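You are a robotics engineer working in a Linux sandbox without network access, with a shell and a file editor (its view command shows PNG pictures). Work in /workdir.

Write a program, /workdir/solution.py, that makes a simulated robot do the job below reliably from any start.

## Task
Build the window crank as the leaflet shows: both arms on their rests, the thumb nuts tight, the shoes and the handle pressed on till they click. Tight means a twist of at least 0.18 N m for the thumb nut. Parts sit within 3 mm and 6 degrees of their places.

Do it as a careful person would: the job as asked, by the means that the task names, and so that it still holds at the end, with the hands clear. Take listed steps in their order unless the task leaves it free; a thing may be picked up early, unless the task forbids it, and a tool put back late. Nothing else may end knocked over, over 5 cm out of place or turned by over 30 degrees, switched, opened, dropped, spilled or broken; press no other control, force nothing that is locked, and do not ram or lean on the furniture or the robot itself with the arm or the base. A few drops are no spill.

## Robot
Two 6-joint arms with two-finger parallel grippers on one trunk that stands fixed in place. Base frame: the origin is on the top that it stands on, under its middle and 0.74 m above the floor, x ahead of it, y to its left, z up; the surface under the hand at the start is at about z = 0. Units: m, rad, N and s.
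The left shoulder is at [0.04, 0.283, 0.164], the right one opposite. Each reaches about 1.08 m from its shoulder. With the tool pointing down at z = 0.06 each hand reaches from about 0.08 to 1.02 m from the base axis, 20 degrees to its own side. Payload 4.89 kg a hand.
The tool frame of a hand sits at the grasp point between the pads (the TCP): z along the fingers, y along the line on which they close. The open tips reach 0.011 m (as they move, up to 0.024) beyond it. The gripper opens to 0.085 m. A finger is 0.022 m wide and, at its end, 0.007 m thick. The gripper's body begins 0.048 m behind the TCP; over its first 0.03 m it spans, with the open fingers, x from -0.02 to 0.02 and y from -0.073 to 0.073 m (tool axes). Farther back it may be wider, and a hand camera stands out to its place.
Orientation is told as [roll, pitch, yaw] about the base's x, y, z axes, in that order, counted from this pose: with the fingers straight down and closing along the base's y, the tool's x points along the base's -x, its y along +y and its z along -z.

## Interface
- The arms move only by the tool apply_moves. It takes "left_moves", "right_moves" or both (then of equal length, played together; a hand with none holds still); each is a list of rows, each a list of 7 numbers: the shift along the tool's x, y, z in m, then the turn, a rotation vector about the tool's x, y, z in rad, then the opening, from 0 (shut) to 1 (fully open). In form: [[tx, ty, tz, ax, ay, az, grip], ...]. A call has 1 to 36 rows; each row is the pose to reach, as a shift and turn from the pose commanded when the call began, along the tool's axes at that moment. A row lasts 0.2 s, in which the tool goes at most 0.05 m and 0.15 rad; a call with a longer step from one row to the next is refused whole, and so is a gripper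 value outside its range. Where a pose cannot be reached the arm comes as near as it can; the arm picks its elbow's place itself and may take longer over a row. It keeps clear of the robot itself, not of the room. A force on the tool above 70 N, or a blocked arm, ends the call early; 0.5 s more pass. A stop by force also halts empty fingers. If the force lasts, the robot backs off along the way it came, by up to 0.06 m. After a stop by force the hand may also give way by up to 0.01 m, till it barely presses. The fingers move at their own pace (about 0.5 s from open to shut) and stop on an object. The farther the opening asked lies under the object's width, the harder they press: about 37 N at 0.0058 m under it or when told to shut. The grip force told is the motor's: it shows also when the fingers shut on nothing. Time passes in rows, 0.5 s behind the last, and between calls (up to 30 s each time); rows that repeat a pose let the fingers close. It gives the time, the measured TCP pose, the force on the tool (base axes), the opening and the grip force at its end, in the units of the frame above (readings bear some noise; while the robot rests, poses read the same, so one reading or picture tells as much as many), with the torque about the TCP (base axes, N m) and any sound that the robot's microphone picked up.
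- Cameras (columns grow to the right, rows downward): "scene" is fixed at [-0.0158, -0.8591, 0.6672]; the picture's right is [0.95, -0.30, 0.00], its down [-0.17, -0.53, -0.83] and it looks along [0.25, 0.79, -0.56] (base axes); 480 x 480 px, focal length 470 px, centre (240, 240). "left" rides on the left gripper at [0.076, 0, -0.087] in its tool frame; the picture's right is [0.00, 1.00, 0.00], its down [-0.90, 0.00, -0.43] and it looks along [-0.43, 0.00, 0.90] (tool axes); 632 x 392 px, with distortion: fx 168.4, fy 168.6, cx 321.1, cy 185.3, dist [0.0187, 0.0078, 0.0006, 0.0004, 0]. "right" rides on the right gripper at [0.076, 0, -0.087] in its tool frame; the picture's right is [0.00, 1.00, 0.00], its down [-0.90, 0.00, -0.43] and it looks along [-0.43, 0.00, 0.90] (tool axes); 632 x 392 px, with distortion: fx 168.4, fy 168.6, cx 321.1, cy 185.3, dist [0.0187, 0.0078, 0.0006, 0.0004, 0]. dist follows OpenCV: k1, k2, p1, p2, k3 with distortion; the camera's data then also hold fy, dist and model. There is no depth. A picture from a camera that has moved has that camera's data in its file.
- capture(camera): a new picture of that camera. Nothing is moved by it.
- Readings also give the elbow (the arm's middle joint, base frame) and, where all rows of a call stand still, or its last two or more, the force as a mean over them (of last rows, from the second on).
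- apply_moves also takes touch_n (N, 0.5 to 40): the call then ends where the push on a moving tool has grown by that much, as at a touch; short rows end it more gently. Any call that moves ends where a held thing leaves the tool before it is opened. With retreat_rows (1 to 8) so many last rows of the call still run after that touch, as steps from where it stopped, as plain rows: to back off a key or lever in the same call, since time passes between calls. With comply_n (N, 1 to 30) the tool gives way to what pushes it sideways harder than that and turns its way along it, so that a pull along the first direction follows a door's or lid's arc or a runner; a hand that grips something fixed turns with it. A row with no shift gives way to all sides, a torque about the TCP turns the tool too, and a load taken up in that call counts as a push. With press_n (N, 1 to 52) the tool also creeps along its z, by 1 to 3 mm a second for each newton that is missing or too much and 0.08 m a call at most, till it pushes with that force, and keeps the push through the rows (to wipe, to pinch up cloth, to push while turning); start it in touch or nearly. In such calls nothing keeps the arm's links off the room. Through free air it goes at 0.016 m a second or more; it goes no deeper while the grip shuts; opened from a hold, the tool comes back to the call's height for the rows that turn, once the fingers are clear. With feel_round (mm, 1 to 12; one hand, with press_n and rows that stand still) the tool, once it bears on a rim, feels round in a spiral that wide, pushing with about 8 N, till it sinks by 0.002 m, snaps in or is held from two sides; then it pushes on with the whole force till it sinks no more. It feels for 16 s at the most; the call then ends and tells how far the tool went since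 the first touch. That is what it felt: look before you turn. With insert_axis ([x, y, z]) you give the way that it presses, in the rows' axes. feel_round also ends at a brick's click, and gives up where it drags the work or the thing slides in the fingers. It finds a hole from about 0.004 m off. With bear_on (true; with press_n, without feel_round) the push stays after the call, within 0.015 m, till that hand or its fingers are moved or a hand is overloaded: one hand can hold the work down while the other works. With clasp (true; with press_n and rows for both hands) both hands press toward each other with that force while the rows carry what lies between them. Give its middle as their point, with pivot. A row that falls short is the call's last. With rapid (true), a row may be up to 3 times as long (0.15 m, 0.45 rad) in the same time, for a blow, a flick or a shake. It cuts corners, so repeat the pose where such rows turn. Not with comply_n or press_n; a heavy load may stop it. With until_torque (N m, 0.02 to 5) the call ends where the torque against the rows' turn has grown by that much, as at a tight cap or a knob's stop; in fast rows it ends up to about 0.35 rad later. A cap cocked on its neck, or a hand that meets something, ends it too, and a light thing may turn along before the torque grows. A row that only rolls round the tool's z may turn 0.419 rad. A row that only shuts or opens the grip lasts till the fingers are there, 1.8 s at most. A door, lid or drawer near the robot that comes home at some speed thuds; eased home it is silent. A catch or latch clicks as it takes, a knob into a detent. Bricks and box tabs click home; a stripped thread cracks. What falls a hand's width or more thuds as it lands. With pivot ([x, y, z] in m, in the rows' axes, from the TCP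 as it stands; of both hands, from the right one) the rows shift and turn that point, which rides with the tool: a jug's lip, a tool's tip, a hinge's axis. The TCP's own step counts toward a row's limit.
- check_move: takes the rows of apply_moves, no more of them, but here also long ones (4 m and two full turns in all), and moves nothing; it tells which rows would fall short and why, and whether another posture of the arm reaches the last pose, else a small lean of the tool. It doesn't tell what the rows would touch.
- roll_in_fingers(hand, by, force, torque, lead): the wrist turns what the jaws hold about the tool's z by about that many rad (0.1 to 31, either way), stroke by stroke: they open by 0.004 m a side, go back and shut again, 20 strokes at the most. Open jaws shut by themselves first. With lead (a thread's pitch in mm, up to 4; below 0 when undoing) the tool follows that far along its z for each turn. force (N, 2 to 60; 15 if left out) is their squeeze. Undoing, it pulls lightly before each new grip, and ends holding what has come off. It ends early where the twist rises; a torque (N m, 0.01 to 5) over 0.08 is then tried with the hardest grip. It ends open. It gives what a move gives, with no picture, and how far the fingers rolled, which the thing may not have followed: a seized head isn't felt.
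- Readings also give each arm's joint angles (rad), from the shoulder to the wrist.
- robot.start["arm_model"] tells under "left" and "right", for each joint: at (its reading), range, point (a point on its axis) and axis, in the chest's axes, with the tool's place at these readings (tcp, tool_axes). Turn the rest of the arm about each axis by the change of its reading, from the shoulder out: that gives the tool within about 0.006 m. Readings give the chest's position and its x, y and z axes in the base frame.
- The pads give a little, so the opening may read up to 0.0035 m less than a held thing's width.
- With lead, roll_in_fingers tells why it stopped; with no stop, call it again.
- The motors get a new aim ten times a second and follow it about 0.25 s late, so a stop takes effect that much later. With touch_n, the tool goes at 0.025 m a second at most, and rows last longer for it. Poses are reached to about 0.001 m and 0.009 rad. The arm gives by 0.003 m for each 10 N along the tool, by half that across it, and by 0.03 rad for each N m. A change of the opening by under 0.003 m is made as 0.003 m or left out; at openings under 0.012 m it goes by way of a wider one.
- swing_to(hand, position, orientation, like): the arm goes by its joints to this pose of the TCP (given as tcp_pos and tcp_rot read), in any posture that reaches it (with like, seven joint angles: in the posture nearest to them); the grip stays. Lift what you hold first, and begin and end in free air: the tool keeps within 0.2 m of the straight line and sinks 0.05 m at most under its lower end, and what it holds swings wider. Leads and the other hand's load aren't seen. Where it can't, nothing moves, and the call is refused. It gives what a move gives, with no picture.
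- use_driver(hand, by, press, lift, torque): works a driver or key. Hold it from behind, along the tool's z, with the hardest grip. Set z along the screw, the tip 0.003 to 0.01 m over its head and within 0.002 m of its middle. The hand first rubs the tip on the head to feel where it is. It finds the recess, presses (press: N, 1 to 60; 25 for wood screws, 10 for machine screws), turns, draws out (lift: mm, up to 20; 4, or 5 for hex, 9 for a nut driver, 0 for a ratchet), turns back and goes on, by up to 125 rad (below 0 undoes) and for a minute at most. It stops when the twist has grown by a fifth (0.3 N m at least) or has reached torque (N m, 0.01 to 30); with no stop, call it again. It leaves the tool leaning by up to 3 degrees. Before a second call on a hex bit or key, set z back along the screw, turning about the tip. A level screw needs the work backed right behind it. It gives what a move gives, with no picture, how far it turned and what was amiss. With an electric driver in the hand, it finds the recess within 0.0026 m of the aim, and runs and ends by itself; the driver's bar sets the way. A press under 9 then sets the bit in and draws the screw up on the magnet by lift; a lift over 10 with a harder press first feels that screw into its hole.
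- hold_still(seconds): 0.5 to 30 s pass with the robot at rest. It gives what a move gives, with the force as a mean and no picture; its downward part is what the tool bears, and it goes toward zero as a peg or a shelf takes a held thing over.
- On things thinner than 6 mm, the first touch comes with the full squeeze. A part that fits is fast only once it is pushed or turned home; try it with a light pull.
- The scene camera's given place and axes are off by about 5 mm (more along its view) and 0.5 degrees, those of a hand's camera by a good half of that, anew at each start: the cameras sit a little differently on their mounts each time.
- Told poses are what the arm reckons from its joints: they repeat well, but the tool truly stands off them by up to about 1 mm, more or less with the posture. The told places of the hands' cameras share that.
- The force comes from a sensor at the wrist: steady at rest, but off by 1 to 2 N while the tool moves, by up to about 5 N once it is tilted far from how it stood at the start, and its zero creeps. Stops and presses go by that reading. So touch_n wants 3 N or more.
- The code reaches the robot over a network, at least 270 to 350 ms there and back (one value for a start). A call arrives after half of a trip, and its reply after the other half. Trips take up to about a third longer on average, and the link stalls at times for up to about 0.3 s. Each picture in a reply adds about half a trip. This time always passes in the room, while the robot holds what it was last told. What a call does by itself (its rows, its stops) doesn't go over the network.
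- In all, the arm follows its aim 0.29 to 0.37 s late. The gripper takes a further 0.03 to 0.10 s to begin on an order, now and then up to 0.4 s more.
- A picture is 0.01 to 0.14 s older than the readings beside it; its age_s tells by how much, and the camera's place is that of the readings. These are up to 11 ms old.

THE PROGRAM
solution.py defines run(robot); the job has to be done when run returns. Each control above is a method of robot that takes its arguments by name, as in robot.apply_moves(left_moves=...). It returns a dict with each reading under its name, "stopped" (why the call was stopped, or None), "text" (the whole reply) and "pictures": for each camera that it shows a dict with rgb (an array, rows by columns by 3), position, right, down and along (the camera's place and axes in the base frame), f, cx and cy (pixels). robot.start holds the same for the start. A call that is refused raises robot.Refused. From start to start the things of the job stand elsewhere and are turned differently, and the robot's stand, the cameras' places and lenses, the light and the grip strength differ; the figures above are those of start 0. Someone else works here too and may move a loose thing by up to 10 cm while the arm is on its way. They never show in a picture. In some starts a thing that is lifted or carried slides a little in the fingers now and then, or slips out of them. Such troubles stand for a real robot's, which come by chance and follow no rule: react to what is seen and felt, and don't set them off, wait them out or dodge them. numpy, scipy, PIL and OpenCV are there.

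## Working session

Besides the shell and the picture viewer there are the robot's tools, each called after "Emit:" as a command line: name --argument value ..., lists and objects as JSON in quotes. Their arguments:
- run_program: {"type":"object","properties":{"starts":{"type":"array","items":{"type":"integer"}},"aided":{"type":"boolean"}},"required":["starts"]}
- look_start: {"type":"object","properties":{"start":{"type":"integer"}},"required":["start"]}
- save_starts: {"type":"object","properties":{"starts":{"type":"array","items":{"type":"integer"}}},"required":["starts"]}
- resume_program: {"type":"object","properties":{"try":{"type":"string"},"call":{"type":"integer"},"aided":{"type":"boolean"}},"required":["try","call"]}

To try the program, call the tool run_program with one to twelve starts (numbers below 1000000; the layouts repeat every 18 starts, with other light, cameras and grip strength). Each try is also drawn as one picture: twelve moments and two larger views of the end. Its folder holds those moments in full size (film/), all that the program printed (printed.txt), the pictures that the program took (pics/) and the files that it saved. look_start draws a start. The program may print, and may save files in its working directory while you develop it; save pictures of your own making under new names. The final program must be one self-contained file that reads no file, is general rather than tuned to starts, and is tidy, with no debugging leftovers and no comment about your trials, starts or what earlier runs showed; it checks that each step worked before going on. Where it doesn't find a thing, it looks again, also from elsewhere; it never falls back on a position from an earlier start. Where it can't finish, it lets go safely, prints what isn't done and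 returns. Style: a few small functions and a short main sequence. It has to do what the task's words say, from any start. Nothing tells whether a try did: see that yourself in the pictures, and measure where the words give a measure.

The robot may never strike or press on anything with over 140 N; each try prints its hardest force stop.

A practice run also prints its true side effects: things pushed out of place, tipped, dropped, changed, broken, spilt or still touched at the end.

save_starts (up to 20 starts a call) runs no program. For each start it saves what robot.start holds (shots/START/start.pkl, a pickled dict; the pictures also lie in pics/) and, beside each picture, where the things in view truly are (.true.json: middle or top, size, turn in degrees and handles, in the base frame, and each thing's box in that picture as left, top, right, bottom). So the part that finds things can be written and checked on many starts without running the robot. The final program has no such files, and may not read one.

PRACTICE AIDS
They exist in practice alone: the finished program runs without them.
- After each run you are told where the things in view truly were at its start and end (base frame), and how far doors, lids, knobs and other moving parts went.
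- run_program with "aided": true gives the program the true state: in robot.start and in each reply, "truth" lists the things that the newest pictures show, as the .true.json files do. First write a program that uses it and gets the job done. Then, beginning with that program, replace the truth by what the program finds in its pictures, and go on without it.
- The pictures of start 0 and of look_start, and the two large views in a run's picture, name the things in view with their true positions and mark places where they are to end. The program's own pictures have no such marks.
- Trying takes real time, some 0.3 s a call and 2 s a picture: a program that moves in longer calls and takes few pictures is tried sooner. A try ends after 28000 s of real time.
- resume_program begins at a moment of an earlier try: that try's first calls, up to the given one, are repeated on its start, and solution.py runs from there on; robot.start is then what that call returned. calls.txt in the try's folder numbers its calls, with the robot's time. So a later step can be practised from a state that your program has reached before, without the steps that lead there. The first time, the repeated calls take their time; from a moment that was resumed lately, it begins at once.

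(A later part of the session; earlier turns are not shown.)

```bash
cd /workdir; cat src/75_*.py src/80_*.py
```

```text
# ---------------------------------------------------------------- getting to know the bench

LIKENESS = {"base": 0.3, "leaflet": 0.3, "board": 0.3, "cover": 0.55, "arm": 0.55, "worm": 0.5, "handle": 0.65,
            "nut": 0.4, "bushing": 0.45, "shoe": 0.42}


def survey(cell):
    """Pictures of the whole bench from above the leaflet's height."""
    views, x = [], cell.dice.uniform(0.33, 0.38)
    for hand in cell.hands:
        hand.glide(shift(0, 0, max(0.0, 0.36 - hand.pose[2, 3])) @ hand.aim)
    for hand, side in zip(cell.hands, (1, -1)):
        for y in (0.1, 0.38, 0.66):
            with contextlib.suppress(NoWay):
                cell.travel(hand, upright([x, side * y, 0.33]) @ turn(12 * DEG * Y))
                views.append(cell.look(hand))
        cell.park(hand)
    return views


def best_sighting(cell, kind, views, radius, centre=None, but=()):
    """The best likeness of the kind in the views, near the given centre or else below each camera, with its pose."""
    found = [sighting(kind, view, cell.besides(*but), view.eye if centre is None else centre, radius, cell.clutter_gaps > 0.01)
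             for view in views]
    return max(found, key=lambda pair: pair[0])


def fit_sliding(shape, poses, views, along, across=0):
    """The best fit from the poses, slid by up to so many mm along and across a long thing."""
    poses = [T @ shift(x * MM, y * MM, 0) for T in poses for x in range(-along, along + 1, 8) for y in range(-across, across + 1, 12)]
    for reaches, kept in (((4,), 12), ((4, 3, 2), 1)):
        poses = [fit(shape, T, views, (6, 8, 0.1, 0.1, 0.1, 3), reaches) for T in poses]
        poses = sorted(poses, key=lambda T: -evidence(shape, T, views))[:kept]
    return poses[0]


def find_fixture(cell, kind, views, radius, centre=None):
    """Adds the base, a board or the leaflet. Little of the leaflet shows, so all sightings of it are tried."""
    sighted = sorted((best_sighting(cell, kind, [view], radius, centre) for view in views), key=lambda pair: -pair[0])
    rivals, across, sureness = (len(views), 12, 0.32) if kind == "leaflet" else (1, 0, 0.15)
    poses, views = [T for score, T in sighted[:rivals] if score > LIKENESS[kind]], [view.among(cell.things) for view in views]
    T = fit_sliding(SHAPES[kind], poses, views, 72, across) if poses else None
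    if T is None or support(SHAPES[kind], T, views).mean() < sureness:
        raise Trouble(f"the {kind} was not found")
    cell.things.append(Thing(kind, T))
    return cell.things[-1]


def map_clutter(cell, views):
    """Marks as clutter each wide patch that no view shows as bare table and no known thing accounts for."""
    bare = np.zeros(GROUND.shape[:2], bool)
    for view in views:
        maps, seen = top_view(view, GROUND, ())
        bare |= seen & (maps["table"] > 0.5)
    points = GROUND[~bare]
    bare[~bare] = np.min([thing.shape.clearance(thing.pose, points) for thing in cell.things], axis=0) < 0.02
    clutter = cv2.morphologyEx((~bare).astype(np.uint8), cv2.MORPH_OPEN, cv2.getStructuringElement(cv2.MORPH_ELLIPSE, (31, 31)))
    cell.clutter_top, cell.clutter_gaps = 0.145, PITCH * cv2.distanceTransform(1 - clutter, cv2.DIST_L2, 5)


def fit_with_camera(shape, start, views):
    """The shape's pose as the views show it, once the mount of their camera has been corrected to suit them."""
    hand, found = views[0].hand, []
    for x, y in itertools.product((0, -4 * MM, 4 * MM), repeat=2):
        hand.mount = MOUNT @ shift(x, y, 0)
        T = fit_sliding(shape, [start], views, 24)
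        T = fit(shape, T, views, (5, 5, 0.5, 0.1, 0.1, 2), (6, 5, 4, 3, 2, 1.5, 1.5), calibrate=True)
        found.append((evidence(shape, T, views), T, hand.mount))
    _, T, hand.mount = max(found, key=lambda result: result[0])
    return T


def calibrate(cell, hand):
    """Corrects the hand's camera from four views of the base, and notes where this hand sees the base."""
    base, views = cell.base, []
    for reach in (0.18, 0.15, 0.15, 0.15):
        views.append(cell.look_at(carry(base.pose, 0.1 * Z), reach, [hand], views).among(cell.besides(base)))
    T = fit_with_camera(base.shape, base.pose, views)
    if support(base.shape, T, views).mean() < 0.35:
        raise Trouble("the base does not look as it should")
    if hand is cell.hands[0]:
        cell.move_base(T)
    hand.skew = inv(base.pose) @ T


def shows_label(view, T):
    """Whether the view shows the base, taken at about this pose, paler at the label's place than above and below it."""
    T = fit(SHAPES["base"], T, [view], (4, 4, 2, 0.1, 0.1, 1), (5, 3, 2, 1.5))
    points = carry(T, MM * np.array([(x, -45.3, z) for z in range(9, 60, 3) for x in range(55, 150, 4)]))
    redness = np.median(sample(hues(view.picture["rgb"])[1], view.project(points.reshape(17, -1, 3))), axis=1)
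    return view.sees(points).mean() > 0.6 and (np.minimum(redness[:-10], redness[10:]) - redness[5:-5]).max() > 0.07


def face_crank_side(cell):
    """Turns the base's frame so that the side with the label is at -y."""
    sides = sorted((cell.base.pose, cell.base.pose @ turn(np.pi * Z)), key=lambda T: -T[0, 1])
    for (reach, slant), T in itertools.product(((0.22, 0), (0.15, 0.6), (0.15, -0.6)), sides):
        with contextlib.suppress(NoWay):
            view = cell.look_at(carry(T, [0.1, -0.045, 0.033]), reach, facing=T[:3, :3] @ [slant, 1, -0.9])
            if shows_label(view.among(cell.besides(cell.base)), T):
                return cell.move_base(T)
    raise Trouble("the crank side's label was not found")


def notice(cell, views, radius=0.22):
    """Adds the parts that are still missing from the stock and show in the views."""
    for kind, count in STOCK.items():
        while len(cell.all(kind)) < count:
            score, T = best_sighting(cell, kind, views, radius)
            if score < LIKENESS[kind]:
                break
            cell.things.append(Thing(kind, T))


def take_stock(cell, board):
    """Looks over a parts board and around it, and tells from the parts on it where its rails or cradles are."""
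    views = [cell.look_at(carry(board.pose, [0, y, 0.01]), 0.27, facing=0.1 * X - Z) for y in (-0.07, 0.07)]
    board.pose = fit(board.shape, board.pose, [view.among(cell.things) for view in views], (4, 4, 0.1, 0.1, 0.1, 2))
    notice(cell, views)
    for kind, name in (("worm", "worm board"), ("arm", "gear board")):
        for x, y, _ in (carry(inv(board.pose), part.middle) for part in cell.all(kind)):
            if abs(x) < 0.09 and abs(y) < 0.145:
                board.shape, board.pose = SHAPES[name], board.pose @ turn(np.pi * (y < 0) * Z)


def get_to_know(cell):
    views = survey(cell)
    cell.things, cell.clutter_gaps = cell.all("foot"), np.ones(GROUND.shape[:2])
    cell.base = find_fixture(cell, "base", views, 0.36)
    for kind, offset, radius in (("leaflet", 0.2 * X, 0.35), ("board", 0.31 * Y, 0.18), ("board", -0.31 * Y, 0.18)):
        find_fixture(cell, kind, views, radius, cell.base.pose[:3, 3] + offset)
    leaflet = cell.all("leaflet")[0]
    cell.wall = leaflet.pose[0, 3] + 0.16
    map_clutter(cell, views)
    face_crank_side(cell)
    for hand in cell.hands:
        calibrate(cell, hand)
    leaflet.pose = fit_sliding(leaflet.shape, [leaflet.pose], [view.among(cell.besides(leaflet)) for view in views], 8, 12)
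    for board in cell.all("board"):
        take_stock(cell, board)
    for kind, count in STOCK.items():
        near = np.mean([part.middle for part in cell.all(kind)] or [cell.base.middle], axis=0)
        search(cell, near, lambda: len(cell.all(kind)) == count, tries=4)


def find_base_again(cell):
    """Looks whether the base has been pushed, and follows it."""
    base, views = cell.base, []
    for _ in range(3):
        views.append(cell.look_at(base.middle, 0.25, [views[0].hand] if views else None, views))
        skew, built = views[0].hand.skew, [thing for thing in cell.things if thing.seat is not None]
        sighted = best_sighting(cell, "base", views, 0.15, base.middle, [base, *built])[1]
        starts = [base.pose @ skew, *(sighted @ turn(a * Z) for a in (0, np.pi) if sighted is not None)]
        for T in (T for T in starts if T[:3, 0] @ base.pose[:3, 0] > 0):
            cell.move_base(T @ inv(skew))
            T = fit_sliding(base.shape, [T], [view.among(cell.besides(base)) for view in views], 24)
            T = fit(base.shape, T, views, (2, 2, 0.3, 0.05, 0.05, 1), (2, 1.5))
            if support(base.shape, T, views).mean() > 0.35:
                return cell.move_base(T @ inv(skew))
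        cell.move_base(starts[0] @ inv(skew))
    raise Trouble("the base was not found again")


def loose(cell, kind):
    return [part for part in cell.all(kind) if part.seat is None]


def search(cell, around, found, tries=99):
    """Looks for missing parts until found() holds, first around the given point, then all over the job's place."""
    spots = [np.array([x, cell.base.pose[1, 3] + y, 0]) for x in (0.16, 0.42) for y in (-0.45, -0.22, 0, 0.22, 0.45)]
    spots = [around * [1, 1, 0], *sorted(spots, key=lambda spot: np.linalg.norm(spot - around))]
    for facing, spot in itertools.islice(itertools.product((-Z, -0.5 * X - Z), spots), tries):
        if not found():
            with contextlib.suppress(NoWay):
                notice(cell, [cell.look_at(spot, 0.28, facing=facing)])
    return found()


def inspect(cell, part):
    """Measures a loose part from close by, following it if it has been moved. Returns whether it was there."""
    kind, looks, views, sighted = part.kind, [], [], []
    for _ in range(7):
        try:
            looks.append(cell.look_at(part.middle, 0.125 + min(part.shape.size, 0.07), [view.hand for view in views[:1]], looks,
                                      -Z if len(looks) > len(views) else None))
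        except NoWay:
            break
        found = (best_sighting(cell, kind, looks[-1:], radius, part.middle, [part]) for radius in (0.03, 0.15))
        T = next((T for score, T in found if score > LIKENESS[kind]), None)
        if T is not None and np.linalg.norm(carry(T, middle_of(kind)) - part.middle) > 0.03:
            part.pose, looks, views, sighted = T, [], [], []
        elif T is not None:
            views.append(looks[-1].among(cell.besides(part)))
            sighted.append(T)
            if len(views) > 1:
                part.pose = measure(kind, views, sighted)
                plain = abs(part.pose[2, 2]) > np.cos(1 * DEG) and support(part.shape, part.pose, views).mean() > 0.4
                if plain or len(views) > 2:
                    break
        elif len(looks) > 2 * len(views) + 1:
            break
    if len(views) < 2:
        cell.things.remove(part)
    return len(views) > 1


def locate(cell, kind, near):
    """The loose part of the kind that lies nearest to the point, freshly measured."""
    for _ in range(5):
        if not search(cell, near, lambda: loose(cell, kind)):
            raise Trouble(f"no loose {kind} was found")
        part = min(loose(cell, kind), key=lambda part: np.linalg.norm(part.middle - near))
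        if inspect(cell, part):
            return part
        near = part.middle
    raise Trouble(f"no {kind} could be made out from close by")


# ---------------------------------------------------------------- taking and putting down

Grip = collections.namedtuple("Grip", "cost tool width lie")  # tool: in the part's frame; lie: the part in its goal's
Plan = collections.namedtuple("Plan", "hand grip goal")
PLAY = 9 * MM  # how much wider than a part the fingers open
SPINS = range(0, 360, 15)
# For each kind, in mm: its width between the pads, the ends of the line along which they touch it, and the turns
# about its z axis at which they can.
HOLDS = {"worm": (9.4, (0, -38, 0), (0, -64, 0), (90, 270)),
         "arm": (16.2, (36, 0, 3.6), (66, 0, 3.6), (0, 180)),
         "cover": (58.3, (-54, 0, 14), (54, 0, 14), (0, 180)),
         "handle": (6.1, (13, -18.25, 0), (35, -18.25, 0), (0, 180)),
         "bushing": (21.5, (0, 0, -6), (0, 0, 6), SPINS),
         "shoe": (17.8, (0, 0, -7), (0, 0, 6.5), SPINS),
         "nut": (25.6, (0, 0, -5), (0, 0, 5), SPINS)}
OTHER_HOLDS = {"handle": [(18.7, (0, 0, 0), (0, -13, 0), (90, 270)), (18.9, (53, -28, 0), (53, -43, 0), (90, 270))],
               "worm": [(15.6, (0, -24, 0), (0, 24, 0), (90, 270))]}  # good only for moving a part aside
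# What it costs to let a part go at a tilt: it falls upright from a small one, and a round one also rests on its side.
TILT_COSTS = collections.defaultdict(lambda: ((0, 15, 30, 45, 180), (0, 0.5, 1.5, 11, 11)), {
    "bushing": ((0, 35, 55, 90, 125, 145, 180), (0, 1.2, 11, 8, 11, 1.2, 0)),
    "handle": ((0, 15, 30, 150, 165, 180), (0, 0.5, 9, 9, 0.5, 0)),
    "shoe": ((0, 30, 50, 90, 105, 180), (0, 1.2, 11, 8, 16, 16)),
    "nut": ((0, 15, 35, 90, 105, 180), (0, 1.2, 11, 8, 16, 16))})


@functools.cache
def grips(kind, hold, leans, slides):
    """Ways to grip the kind from above, leaning and off its middle by so much (degrees, mm), at several depths.
    Those cost less that have more of the line of touch well on the pads, and the part's origin on the camera's side."""
    width, a, b, spins = hold
    line, found = np.linspace(a, b, 41) * MM, []
    for lean, slide, depth in itertools.product(leans, slides, (7, 5, 3.5, 2, 0, -2)):
        place = turn(lean * DEG * Y) @ DOWN @ shift(slide * MM, 0, depth * MM - tip_reach(width * MM))
        for spin in spins:
            tool = shift(line[20]) @ turn(spin * DEG * Z) @ place
            if kind not in ROUND or spin == 0:
                x, _, z = carry(inv(tool), line).T
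                inside = np.minimum(0.011 - np.abs(x), tip_reach(width * MM) - z) / MM
                touch = np.clip(inside / 3, 0, 1).mean() * np.linalg.norm(line[-1] - line[0]) / MM
                room = SHAPES[kind].clearance(inv(tool), finger_points(width * MM + PLAY)).min() / MM
            if inside.max() > 1.8 and touch > 1.8 and room > 3:
                cost = 6 / touch - depth / 20 + abs(slide) / (10 if kind in ROUND else 25) + abs(lean) / 150
                found.append(Grip(cost + 1.5 * (kind not in ROUND and inv(tool)[0, 3] < -0.01), tool, width * MM, np.eye(4)))
    return found


def building_grips(kind):
    leans = {"nut": (0,), "shoe": (0, -15, 15), "handle": (0, 180, -15, 15, -165, 165)}.get(kind, (0, -15, 15, -30, 30))
    slides = {"nut": (0,), "cover": (0, -12, 12, -24, 24), "arm": (0, -3, 3), "handle": (0,)}.get(kind, (0, -4, 4))
    return grips(kind, HOLDS[kind], leans, slides)


@functools.cache
def turning_grips(kind):
    """The grips with which a part may be moved to a free place, each with the best way to lay it down there."""
    leans = tuple(range(-180, 180, 15) if kind in (*ROUND, "handle") else range(-60, 61, 15))
    slides = (0, -4, 4, -7, 7, -9, 9) if kind in (*ROUND, "handle") else tuple(range(-48, 49, 8))
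    puts = [turn(lean * DEG * Y) @ DOWN for lean in range(-60, 61, 15)]
    found = []
    for grip in (grip for hold in [HOLDS[kind], *OTHER_HOLDS.get(kind, ())] for grip in grips(kind, hold, leans, slides)):
        tilts = np.arccos(np.clip([put[2, :3] @ grip.tool[2, :3] for put in puts], -1, 1)) / DEG
        costs = np.interp(tilts, *TILT_COSTS[kind]) + (np.arange(-60, 61, 15) / 35) ** 2
        lie = puts[costs.argmin()] @ inv(grip.tool)
        low = lowest(SHAPES[kind], lie)
        drop = max(0.5 * MM, 2 * MM + low - carry(lie @ grip.tool, finger_points(grip.width))[:, 2].min())
        lie = shift(-carry(lie, middle_of(kind)) * [1, 1, 0] + (drop - low) * Z) @ lie
        found.append(grip._replace(cost=grip.cost + costs.min() + drop / (10 * MM), lie=lie))
    return found


def fits(cell, hand, part, T, width, back):
    """Whether the hand can come to T along its fingers from this far back, close them there and rise."""
    gaps = (width, min(width + PLAY, FULL))
    return cell.reaches(hand, [T, T @ shift(0, 0, -back), T], 1.2 * MM, gaps=gaps, but=[part])


def plan(cell, part, grips, goals):
    """The best hand and grip with which the part can be taken where it lies and brought to one of the goals, each of
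    which is a cost and a pose."""
    options, misses = [], 0
    for grip in grips:
        T = part.pose @ grip.tool
        if abs(T[2, 1]) < 0.42 and T[2, 2] < -0.45 and carry(T, finger_points(grip.width))[:, 2].min() > MM:
            cost = grip.cost + 3 * abs(T[2, 1]) + 0.3 * cell.dice.random()
            options += [(cost + hand.strain(T), hand, grip) for hand in cell.hands]
    for cost, hand, grip in sorted(options, key=lambda option: option[0]):
        if cost < np.inf and misses < 40 and fits(cell, hand, part, part.pose @ grip.tool, grip.width, 0.035):
            put = grip.lie @ grip.tool
            costs = [extra + hand.strain(goal @ put) for extra, goal in goals]
            for k in np.argsort(costs)[:min(150, np.isfinite(costs).sum())]:
                if fits(cell, hand, part, goals[k][1] @ put, grip.width, 0.025):
                    return Plan(hand, grip, goals[k][1] @ grip.lie)
            misses += 1
    return None


def refit(cell, thing, view, leeway, start=None, axes=np.eye(3), reaches=(4, 2.5, 1.5, 1.5)):
    """The thing's pose as the view shows it, and how well the view bears that out."""
    views = [view.among(cell.besides(thing))]
    T = fit(thing.shape, thing.pose if start is None else start, views, leeway, reaches, axes)
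    found = support(thing.shape, T, views)
    return T, found.sum() / max(len(found), 10)


def check_hold(cell, hand, view):
    """Notes how the load lies in the fingers now: it may have slid along the pads, and tipped between them."""
    part, views, tip = hand.load, [view.among(cell.besides(hand.load))], hand.pose @ shift(0, 0, 0.02)
    small = part.kind in ROUND
    slides = [(0.8 * a, 0.6 * a) for a in range(-6, 7, 2)] if small else itertools.product((0, -3, 3, -6, 6), (0, -3, 3))
    starts = [tip @ shift(x * MM, 0, z * MM) @ turn(pitch * DEG * Y) @ inv(tip) @ part.pose
              for (x, z), pitch in itertools.product(slides, [0] if small else (0, -4, 4, -8, 8, -13, 13))]

    def merit(T):
        moved = difference(inv(tip) @ T @ inv(part.pose) @ tip, np.eye(4))
        return evidence(part.shape, T, views) - np.linalg.norm(moved[:3]) / MM - 0.3 * np.linalg.norm(moved[3:]) / DEG

    leeway = (0.25, 0.3, 0.25, 0.2, 1, 0.2) if small else (1, 0.5, 1, 0.5, 1.5, 0.5)
    for reaches, kept in (((3,), 8), ((2.5, 1.5, 1.5), 1)):
        starts = sorted((fit(part.shape, T, views, leeway, reaches, tip[:3, :3]) for T in starts), key=merit)[-kept:]
    hand.carry_as(starts[0])


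def back_out(hand, way=0.03):
    hand.glide(hand.aim @ shift(0, 0, -way), 0.015)


def pick(cell, part, hand, grip):
    hand.set_gap(grip.width + PLAY)
    T = part.pose @ grip.tool
    cell.travel(hand, T @ shift(0, 0, -0.035), [T, *way_out(T)])
    part.pose, sureness = refit(cell, part, cell.look(hand), (2.5, 2.5, 0.4, 0.1, 0.1, 2))
    if sureness < 0.15:
        raise Trouble(f"the {part.kind} is no longer where it was")
    T = part.pose @ grip.tool
    hand.glide(T @ shift(0, 0, -0.02))
    hand.glide(T, 3 * MM, touch_n=5)
    if distance(hand.pose, T) < 2.5 * MM:
        hand.set_gap(0)
    if hand.gap or not -4.5 * MM < hand.opening - grip.width < 2 * MM:
        hand.set_gap(max(hand.opening, grip.width) + PLAY)
        back_out(hand)
        cell.bar(hand, T)
        raise Trouble(f"the fingers did not close on the {part.kind}")
    hand.load, hand.source, part.width = part, part.pose, grip.width
    hand.carry_as(refit(cell, part, cell.look(hand), (2, 1.5, 0.1, 0.4, 0.4, 1.5), axes=hand.pose[:3, :3])[0])
    cell.drive(hand, straight(hand.aim, way_out(hand.aim)[0], 0.01))


def free_spots(cell, part):
    """Places of bare table that both arms reach with ease, as goals for a plan: the nearer and roomier the better."""
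    goals, radius = [], np.linalg.norm(part.shape.skin - middle_of(part.kind), axis=1).max()
    for x, y in itertools.product(np.arange(0.16, 0.5, 0.03), np.arange(-0.57, 0.58, 0.03) + cell.base.pose[1, 3]):
        things = [thing for thing in cell.besides(part) if thing.kind != "foot"]
        room = min(cell.clutter_gaps[ground_index(np.array([x, y]))],
                   *(thing.shape.clearance(thing.pose, np.array([[x, y, 0.008]]))[0] for thing in things)) - radius
        if room > 0.015 and all(np.linalg.norm([x, y, 0] - foot.pose[:3, 3]) > 0.29 for foot in cell.all("foot")):
            goals.append((3 * np.linalg.norm([x, y, 0] - part.middle) + 40 * max(0, 0.05 - room) + 12 * max(0, 0.22 - x), x, y))
    return [(cost, shift(x, y, 0) @ turn(yaw * DEG * Z)) for cost, x, y in sorted(goals)[:40] for yaw in range(0, 360, 30)]


def put_down(cell, hand, goal):
    T = goal @ inv(hand.hold)
    cell.travel(hand, shift(0.025 * Z) @ T, [T])
    hand.glide(T, 2.5 * MM, touch_n=5)
    hand.let_go()
    back_out(hand)


def put_back(cell, hand):
    """Takes the load off the work and lays it down: a small part in the open, where it shows best, and any other
    where it came from."""
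    part = hand.load
    if distance(part.pose, hand.source) < 0.01:
        hand.let_go()
        return back_out(hand)
    way = -cell.base.pose[:3, 1] if part.kind == "handle" else Z
    cell.drive(hand, straight(hand.aim, shift(0.045 * way) @ hand.aim, 0.01))
    check_hold(cell, hand, cell.look(hand))
    lie = shift(*-carry(hand.source, middle_of(part.kind))[:2], 2 * MM - lowest(part.shape, hand.source)) @ hand.source
    spots, source = [spot @ lie for _, spot in free_spots(cell, part)], [shift(MM * Z) @ hand.source]
    for goal in spots + source if part.kind in ROUND else source + spots:
        if fits(cell, hand, part, goal @ inv(hand.hold), part.width, 0.025):
            return put_down(cell, hand, goal)
    raise NoWay(f"there is no place to lay the {part.kind} down")


def stands_ready(cell, part):
    """Whether a part lies flat and right side up, so that it can be built in as it is gripped."""
    skin = carry(shift(MM * Z) @ part.pose, part.shape.skin)
    leans_on_board = any(board.shape.clearance(board.pose, skin).min() < 0.6 * MM for board in cell.all("board"))
    up = abs(part.pose[2, 2]) if part.kind == "handle" else part.pose[2, 2]
    return up > np.cos(1 * DEG) and not (leans_on_board and part.kind in ROUND)


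def take(cell, part, grips, goals):
    """Picks the part up by the best plan for which there is a way. Returns that plan, if there is one."""
    for _ in range(10):
        way = plan(cell, part, grips, goals)
        with contextlib.suppress(NoWay):
            if way:
                pick(cell, part, way.hand, way.grip)
            return way
    return None


def move_aside(cell, part):
    """Lays the part on a free place, as upright as can be. If it is out of reach otherwise, the arms may come nearer
    to the robot itself."""
    for cell.berth in np.arange(BERTH, 0.012, -0.004):
        way = take(cell, part, turning_grips(part.kind), free_spots(cell, part))
        if way:
            put_down(cell, way.hand, way.goal)
            cell.berth = BERTH
            return
    cell.berth = BERTH
    raise Trouble(f"the {part.kind} lies where no hand can take it")


def fetch(cell, kind, goals):
    """Picks up a part of the kind so that it can go to one of the goals, after standing it up or moving it if need be."""
    near = goals[0][1][:3, 3]
    for _ in range(6):
        part = locate(cell, kind, near)
        if kind == "bushing" and part.pose[2, 2] < 0:
            part.pose = part.pose @ turn(np.pi * X)
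        way = stands_ready(cell, part) and take(cell, part, building_grips(kind), goals)
        if way:
            return way
        move_aside(cell, part)
        near = part.middle
    raise Trouble(f"the {kind} could not be stood up")
```

```bash
cd /workdir; cat src/90_*.py
```

```text
# ---------------------------------------------------------------- building

STUDS = (-31.5 * MM, 31.5 * MM)
PIN = shift(0.125, 0, 0.0113)  # a shoe's seat on its arm
# How a part may stand off its seat: the handle hangs at some angle, a nut stands higher, a shoe swings with its arm.
PLAYS = {"handle": [turn(a * DEG * Y) for a in range(-40, 41, 8)],
         "nut": [shift(0, 0, z * MM) for z in (-2, 0, 4, 8)],
         "shoe": [shift(0, y * MM, 2 * MM) for y in (0, -2, 2, -4, 4)]}


def arm_seat(x):
    """An arm's tip lies on its rest, with a little more room to the lip."""
    return shift(x, 0, 0.0777) @ turn((0.33 if x > 0 else 179.67) * DEG * Z)


def check_base(cell, view):
    """Follows the base if it has been nudged. Returns whether the view shows it at its place."""
    start = cell.base.pose @ view.hand.skew
    T, sureness = refit(cell, cell.base, view, (1.5, 1.5, 0.3, 0.03, 0.03, 0.3), start)
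    if sureness > 0.2:
        cell.move_base(nudged(start, difference(T, start) * [1, 1, 0, 0, 0, 1]) @ inv(view.hand.skew))
    return sureness > 0.2


def check_seat(cell, part, view, leeway):
    """Notes how a built-in part really sits."""
    base = cell.base.pose @ view.hand.skew
    part.seat = inv(base) @ refit(cell, part, view, leeway, base @ part.seat, axes=base[:3, :3])[0]
    cell.move_base(cell.base.pose)


def way_in(cell, kind):
    """The direction in which a part goes on."""
    return cell.base.pose[:3, 1] if kind == "handle" else -Z


def tool_for(cell, hand, seat, back=0.0):
    """The tool pose that holds the load so far short of its seat."""
    return shift(-back * way_in(cell, hand.load.kind)) @ cell.base.pose @ hand.skew @ seat @ inv(hand.hold)


def short_of(cell, hand, seat):
    """How far the load still is from its seat."""
    return (tool_for(cell, hand, seat) - hand.pose)[:3, 3] @ way_in(cell, hand.load.kind)


def bring(cell, kind, seats, hover, drop=0.0):
    """Fetches a part, holds it so far short of one of its seats, and looks at it and the base from there."""
    hand, _, goal = fetch(cell, kind, [(0, cell.base.pose @ shift(drop * Z) @ seat) for seat in seats])
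    seat = shift(-drop * Z) @ inv(cell.base.pose) @ goal
    cell.travel(hand, tool_for(cell, hand, seat, hover), [tool_for(cell, hand, seat, drop)])
    view = cell.look(hand)
    if not check_base(cell, view):
        raise Trouble("the base is no longer where it was")
    check_hold(cell, hand, view)
    hand.heard = ""
    if kind != "handle":
        cell.placing = hand.load, seat
    return hand, seat, view


def enter(cell, hand, seat, entry, depth=0.008, early=0.006):
    """Starts the load on its stud, pin or shaft, and feels for the hole if it meets something early.
    Returns how far the load is from its seat then."""
    hand.settle(tool_for(cell, hand, seat, entry + 0.005))
    touched = hand.glide(tool_for(cell, hand, seat, entry - depth), 1 * MM, touch_n=5)
    if touched and short_of(cell, hand, seat) > entry - early:
        hand.press(8, way_in(cell, hand.load.kind), feel_round=4)
    print(f"   entered {short_of(cell, hand, seat) / MM:.1f}")
    return short_of(cell, hand, seat)


def leave(cell, hand, seat):
    """Lets the load go on its seat, and makes sure that it is there."""
    part = hand.load
    hand.let_go()
    part.seat, part.clicked, cell.placing = seat, "snap" in hand.heard, (part, seat)
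    cell.move_base(cell.base.pose)
    back_out(hand, 0.045)
    confirm(cell, part, hand)


def sits(cell, part, views):
    """Whether the views show a built-in part on its seat."""
    base, views = cell.base.pose @ views[0].hand.skew, [view.among(cell.besides(part)) for view in views]
    seats = [base @ part.seat @ play for play in PLAYS.get(part.kind, [np.eye(4)])]
    leeway = (1.5, 1.5, 2, 1, 4 if part.kind == "handle" else 1, 1.5)
    T = max((fit(part.shape, seat, views, leeway, axes=base[:3, :3]) for seat in seats), key=lambda T: evidence(part.shape, T, views))
    seat = min(seats, key=lambda seat: steps_needed([seat, T], 0.01))
    off, found = difference(T, seat), support(part.shape, T, views)
    print(f"   sits {part.kind} {off[:3] @ base[:3, :3] / MM} {off[3:] @ base[:3, :3] / DEG} {found.sum() / max(len(found), 10):.2f}")
    upright = part.kind == "handle" or np.linalg.norm(off[3:]) < 4 * DEG
    if not (upright and found.sum() > 0.34 * max(len(found), 10) and np.linalg.norm(off[:3] / [3, 3, 4]) < (1 + part.clicked) * MM):
        return False
    part.seat = inv(base) @ seat
    return True


def confirm(cell, part, hand=None):
    """Raises Trouble unless the part is seen on its seat, from where the hand is or else from other sides."""
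    views = []
    for _ in range(3):
        hands = [view.hand for view in views[:1]]
        views.append(cell.look(hand) if hand and not views else cell.look_at(part.middle, 0.15, hands, views))
        if check_base(cell, views[-1]) and sits(cell, part, views[-2:]):
            return cell.move_base(cell.base.pose)
    part.seat = None
    raise Trouble(f"the {part.kind} is not on its seat")


def came_home(cell):
    """Whether the part that left the fingers above its seat has ended on it after all."""
    part, seat = cell.placing
    cell.things = cell.besides(part)
    if len(cell.all(part.kind)) == STOCK[part.kind]:
        return False
    cell.things.append(part)
    if np.linalg.norm((carry(cell.base.pose @ seat, middle_of(part.kind)) - part.middle)[:2]) < 0.04:
        part.pose, part.seat = cell.base.pose @ seat, seat
        try:
            confirm(cell, part)
        except Trouble:
            part.seat = None
    return part.seat is not None


def hand_over(cell, point, gap, spins=SPINS):
    """Brings the nearest hand, with its fingers down and this far apart, above the point. Returns it and its pose there."""
    poses = [(hand, upright(point, rotvec(cell.base.pose)[2] + spin * DEG)) for hand in cell.hands for spin in spins]
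    for hand, T in sorted(poses, key=lambda pair: np.linalg.norm(difference(pair[1], pair[0].pose) * [9, 9, 9, 1, 1, 1])):
        if cell.reaches(hand, [T], MM, gaps=[gap]):
            hand.set_gap(gap)
            cell.travel(hand, shift(0.02 * Z) @ T, [T])
            return hand, shift((cell.base.pose @ hand.skew - cell.base.pose)[:3, 3]) @ T
    raise NoWay(f"no hand can reach {np.round(point, 3)}")


def spun(seat):
    return [seat @ turn(spin * DEG * Z) for spin in SPINS]


def set_in(cell, kind, seats, entry, drop=0.0):
    hand, seat, _ = bring(cell, kind, seats, max(entry + 0.012, 0.05), drop)
    enter(cell, hand, seat, entry)
    hand.glide(shift((drop - 0.003 - short_of(cell, hand, seat)) * Z) @ hand.aim, 2 * MM, touch_n=8)
    print(f"   short {short_of(cell, hand, seat) / MM:.1f}")
    if short_of(cell, hand, seat) > drop + 0.0035:
        check_hold(cell, hand, cell.look(hand))
    if short_of(cell, hand, seat) > drop + 0.0035:
        raise Trouble(f"the {kind} does not go down to its seat")
    leave(cell, hand, seat)


def screw_nut(cell, x):
    hand, seat, _ = bring(cell, "nut", spun(shift(x, 0, 0.1115)), 0.021)
    if not 0.003 < enter(cell, hand, seat, 0.0126, 0.011, 0.002) < 0.0115:
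        raise Trouble("the nut does not sit on its stud's end")
    hand.screw()
    leave(cell, hand, seat)


def tighten(cell, x):
    """Takes the nut anew and makes sure that it is tight now that both are on."""
    hand, T = hand_over(cell, built(cell, "nut", x).middle + (tip_reach(0.0256) - 0.005) * Z, 0.038)
    hand.settle(shift(0.012 * Z) @ T)
    tight = not hand.glide(T, 3 * MM, touch_n=5) and hand.screw()
    hand.set_gap(0.038)
    back_out(hand)
    if not tight:
        raise Trouble("the nut does not come tight")


def push_home(hand, way, what):
    """Pushes harder and harder until there is a click."""
    start = hand.aim
    for depth in np.arange(1, 15, 1.5):
        if "snap" in hand.heard or -hand.force @ way > 35:
            break
        hand.follow([shift(depth * MM * way) @ start] * 3)
        print(f"   {(hand.pose - start)[:3, 3] @ way / MM:.1f}:{-hand.force @ way:.0f}:{hand.opening / MM:.1f}", end="")
    print()
    hand.glide(hand.pose)
    if "snap" not in hand.heard:
        raise Trouble(f"the {what} did not click")


def slide_on(cell, hand, seat, entry):
    if enter(cell, hand, seat, entry, entry - 0.002) > entry / 2:
        raise Trouble(f"the {hand.load.kind} does not go on")


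def built(cell, kind, x):
    """The part of the kind that is built in on this side of the base."""
    return next(part for part in cell.all(kind) if part.seat is not None and part.seat[0, 3] * x > 0)


def pin_of(cell, x, view):
    """The seat of the shoe on this side, as the view shows its arm."""
    arm = built(cell, "arm", x)
    check_seat(cell, arm, view, (0.4, 0.4, 0.3, 0.05, 0.05, 1.5))
    return arm.seat @ PIN


def set_shoe(cell, x):
    hand, seat, view = bring(cell, "shoe", spun(built(cell, "arm", x).seat @ PIN), 0.025)
    pin = pin_of(cell, x, view)
    seat[:3, 3] = pin[:3, 3]
    slide_on(cell, hand, seat, 0.011)
    leave(cell, hand, pin)


def straighten(cell, x, least):
    """Sees to it that an arm's pin lies between least and 1.5 mm across the base, by shutting the fingers on its shoe."""
    shoe, place = built(cell, "shoe", x), arm_seat(x) @ PIN
    aim = None
    for _ in range(4):
        view = cell.look_at(shoe.middle, 0.15)
        if check_base(cell, view):
            shoe.seat = pin_of(cell, x, view) @ shift(0, 0, 2 * MM)
            cell.move_base(cell.base.pose)
            print(f"   pin {shoe.seat[:3, 3] / MM}")
            if least < shoe.seat[1, 3] < 1.5 * MM:
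                return
            aim = place if aim is None else shift(0, np.clip((place - shoe.seat)[1, 3], -1.5 * MM, 1.5 * MM), 0) @ aim
            hand, T = hand_over(cell, carry(cell.base.pose @ aim, tip_reach(0.018) * Z), 0.04, (0, 180, -20, 20, 160, 200))
            hand.settle(shift(0.012 * Z) @ T)
            if not hand.glide(T, 3 * MM, touch_n=5):
                hand.set_gap(0.013)
            hand.set_gap(0.04)
            back_out(hand)
    raise Trouble("the arm does not lie straight on its rest")


def press_shoe(cell, x):
    """Presses the shoe down with the shut fingers' tips, well clear of the rest's lip."""
    shoe = built(cell, "shoe", x)
    if not shoe.clicked:
        straighten(cell, x, 0.0)
        hand, T = hand_over(cell, shoe.middle + (0.008 + tip_reach(0)) * Z, 0.0)
        hand.heard = ""
        hand.glide(shift(0.003 * Z) @ T)
        hand.glide(shift(-0.006 * Z) @ T, 2 * MM, touch_n=5)
        push_home(hand, -Z, "shoe")
        shoe.clicked = True
        back_out(hand)
    straighten(cell, x, -1.5 * MM)


def fit_handle(cell):
    worm, hanging = cell.all("worm")[0], frame([0, -0.052, 0.08], X, -Z)
    hand, seat, view = bring(cell, "handle", [hanging @ turn(roll * DEG * Y) for roll in (-90, 90, -75, 75, -60, 60)], 0.024)
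    check_seat(cell, worm, view, (0.7, 1, 0.3, 0.3, 0.1, 1))
    axis = worm.seat @ shift(0, 0, -0.08)
    slide_on(cell, hand, axis @ seat, 0.014)
    push_home(hand, way_in(cell, "handle"), "handle")
    leave(cell, hand, hanging)


def set_worm(cell):
    set_in(cell, "worm", [shift(0, 0, 0.08)], 0.016)


def set_bushing(cell, x):
    set_in(cell, "bushing", spun(shift(x, 0, 0.0715)), 0.0472, drop=0.018)


def set_arm(cell, x):
    set_in(cell, "arm", [arm_seat(x)], 0.035)


def set_cover(cell):
    set_in(cell, "cover", [shift(0, 0, 0.082) @ turn(a * Z) for a in (0, np.pi)], 0.0307)


def at_both_ends(*steps):
    return [(name, functools.partial(step, x=x)) for x in STUDS for name, step in steps]


STEPS = [("looking over the bench", get_to_know),
         ("worm", set_worm),
         *at_both_ends(("bushing", set_bushing)),
         *at_both_ends(("arm", set_arm)),
         ("cover", set_cover),
         *at_both_ends(("thumb nut on", screw_nut)),
         *at_both_ends(("thumb nut tight", tighten)),
         *at_both_ends(("shoe on", set_shoe), ("shoe clicked", press_shoe)),
         ("handle", fit_handle)]


def free_hands(cell):
    """Backs both hands away from the work, and lays down what they still hold."""
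    for hand in cell.hands:
        if hand.load:
            put_back(cell, hand)
        elif hand.pose[2, 3] < 0.15:
            hand.let_go()
            back_out(hand, 0.04)


def attempt(cell, step, tries=7):
    cell.berth, cell.barred, cell.placing = BERTH, [], None
    for tried in range(tries):
        try:
            if tried:
                free_hands(cell)
            if tried and step is not get_to_know:
                find_base_again(cell)
            if not (cell.placing and came_home(cell)):
                step(cell)
            return
        except Trouble as trouble:
            print(f"Trouble: {trouble}")
    raise Trouble(f"it failed {tries} times")


def run(robot):
    cell = Cell(robot)
    for done, (_, step) in enumerate(STEPS):
        try:
            attempt(cell, step)
        except Trouble:
            print("Not done:", ", ".join(name for name, _ in STEPS[done:]))
            break
    with contextlib.suppress(Trouble):
        free_hands(cell)
        for hand in cell.hands:
            cell.park(hand)
```

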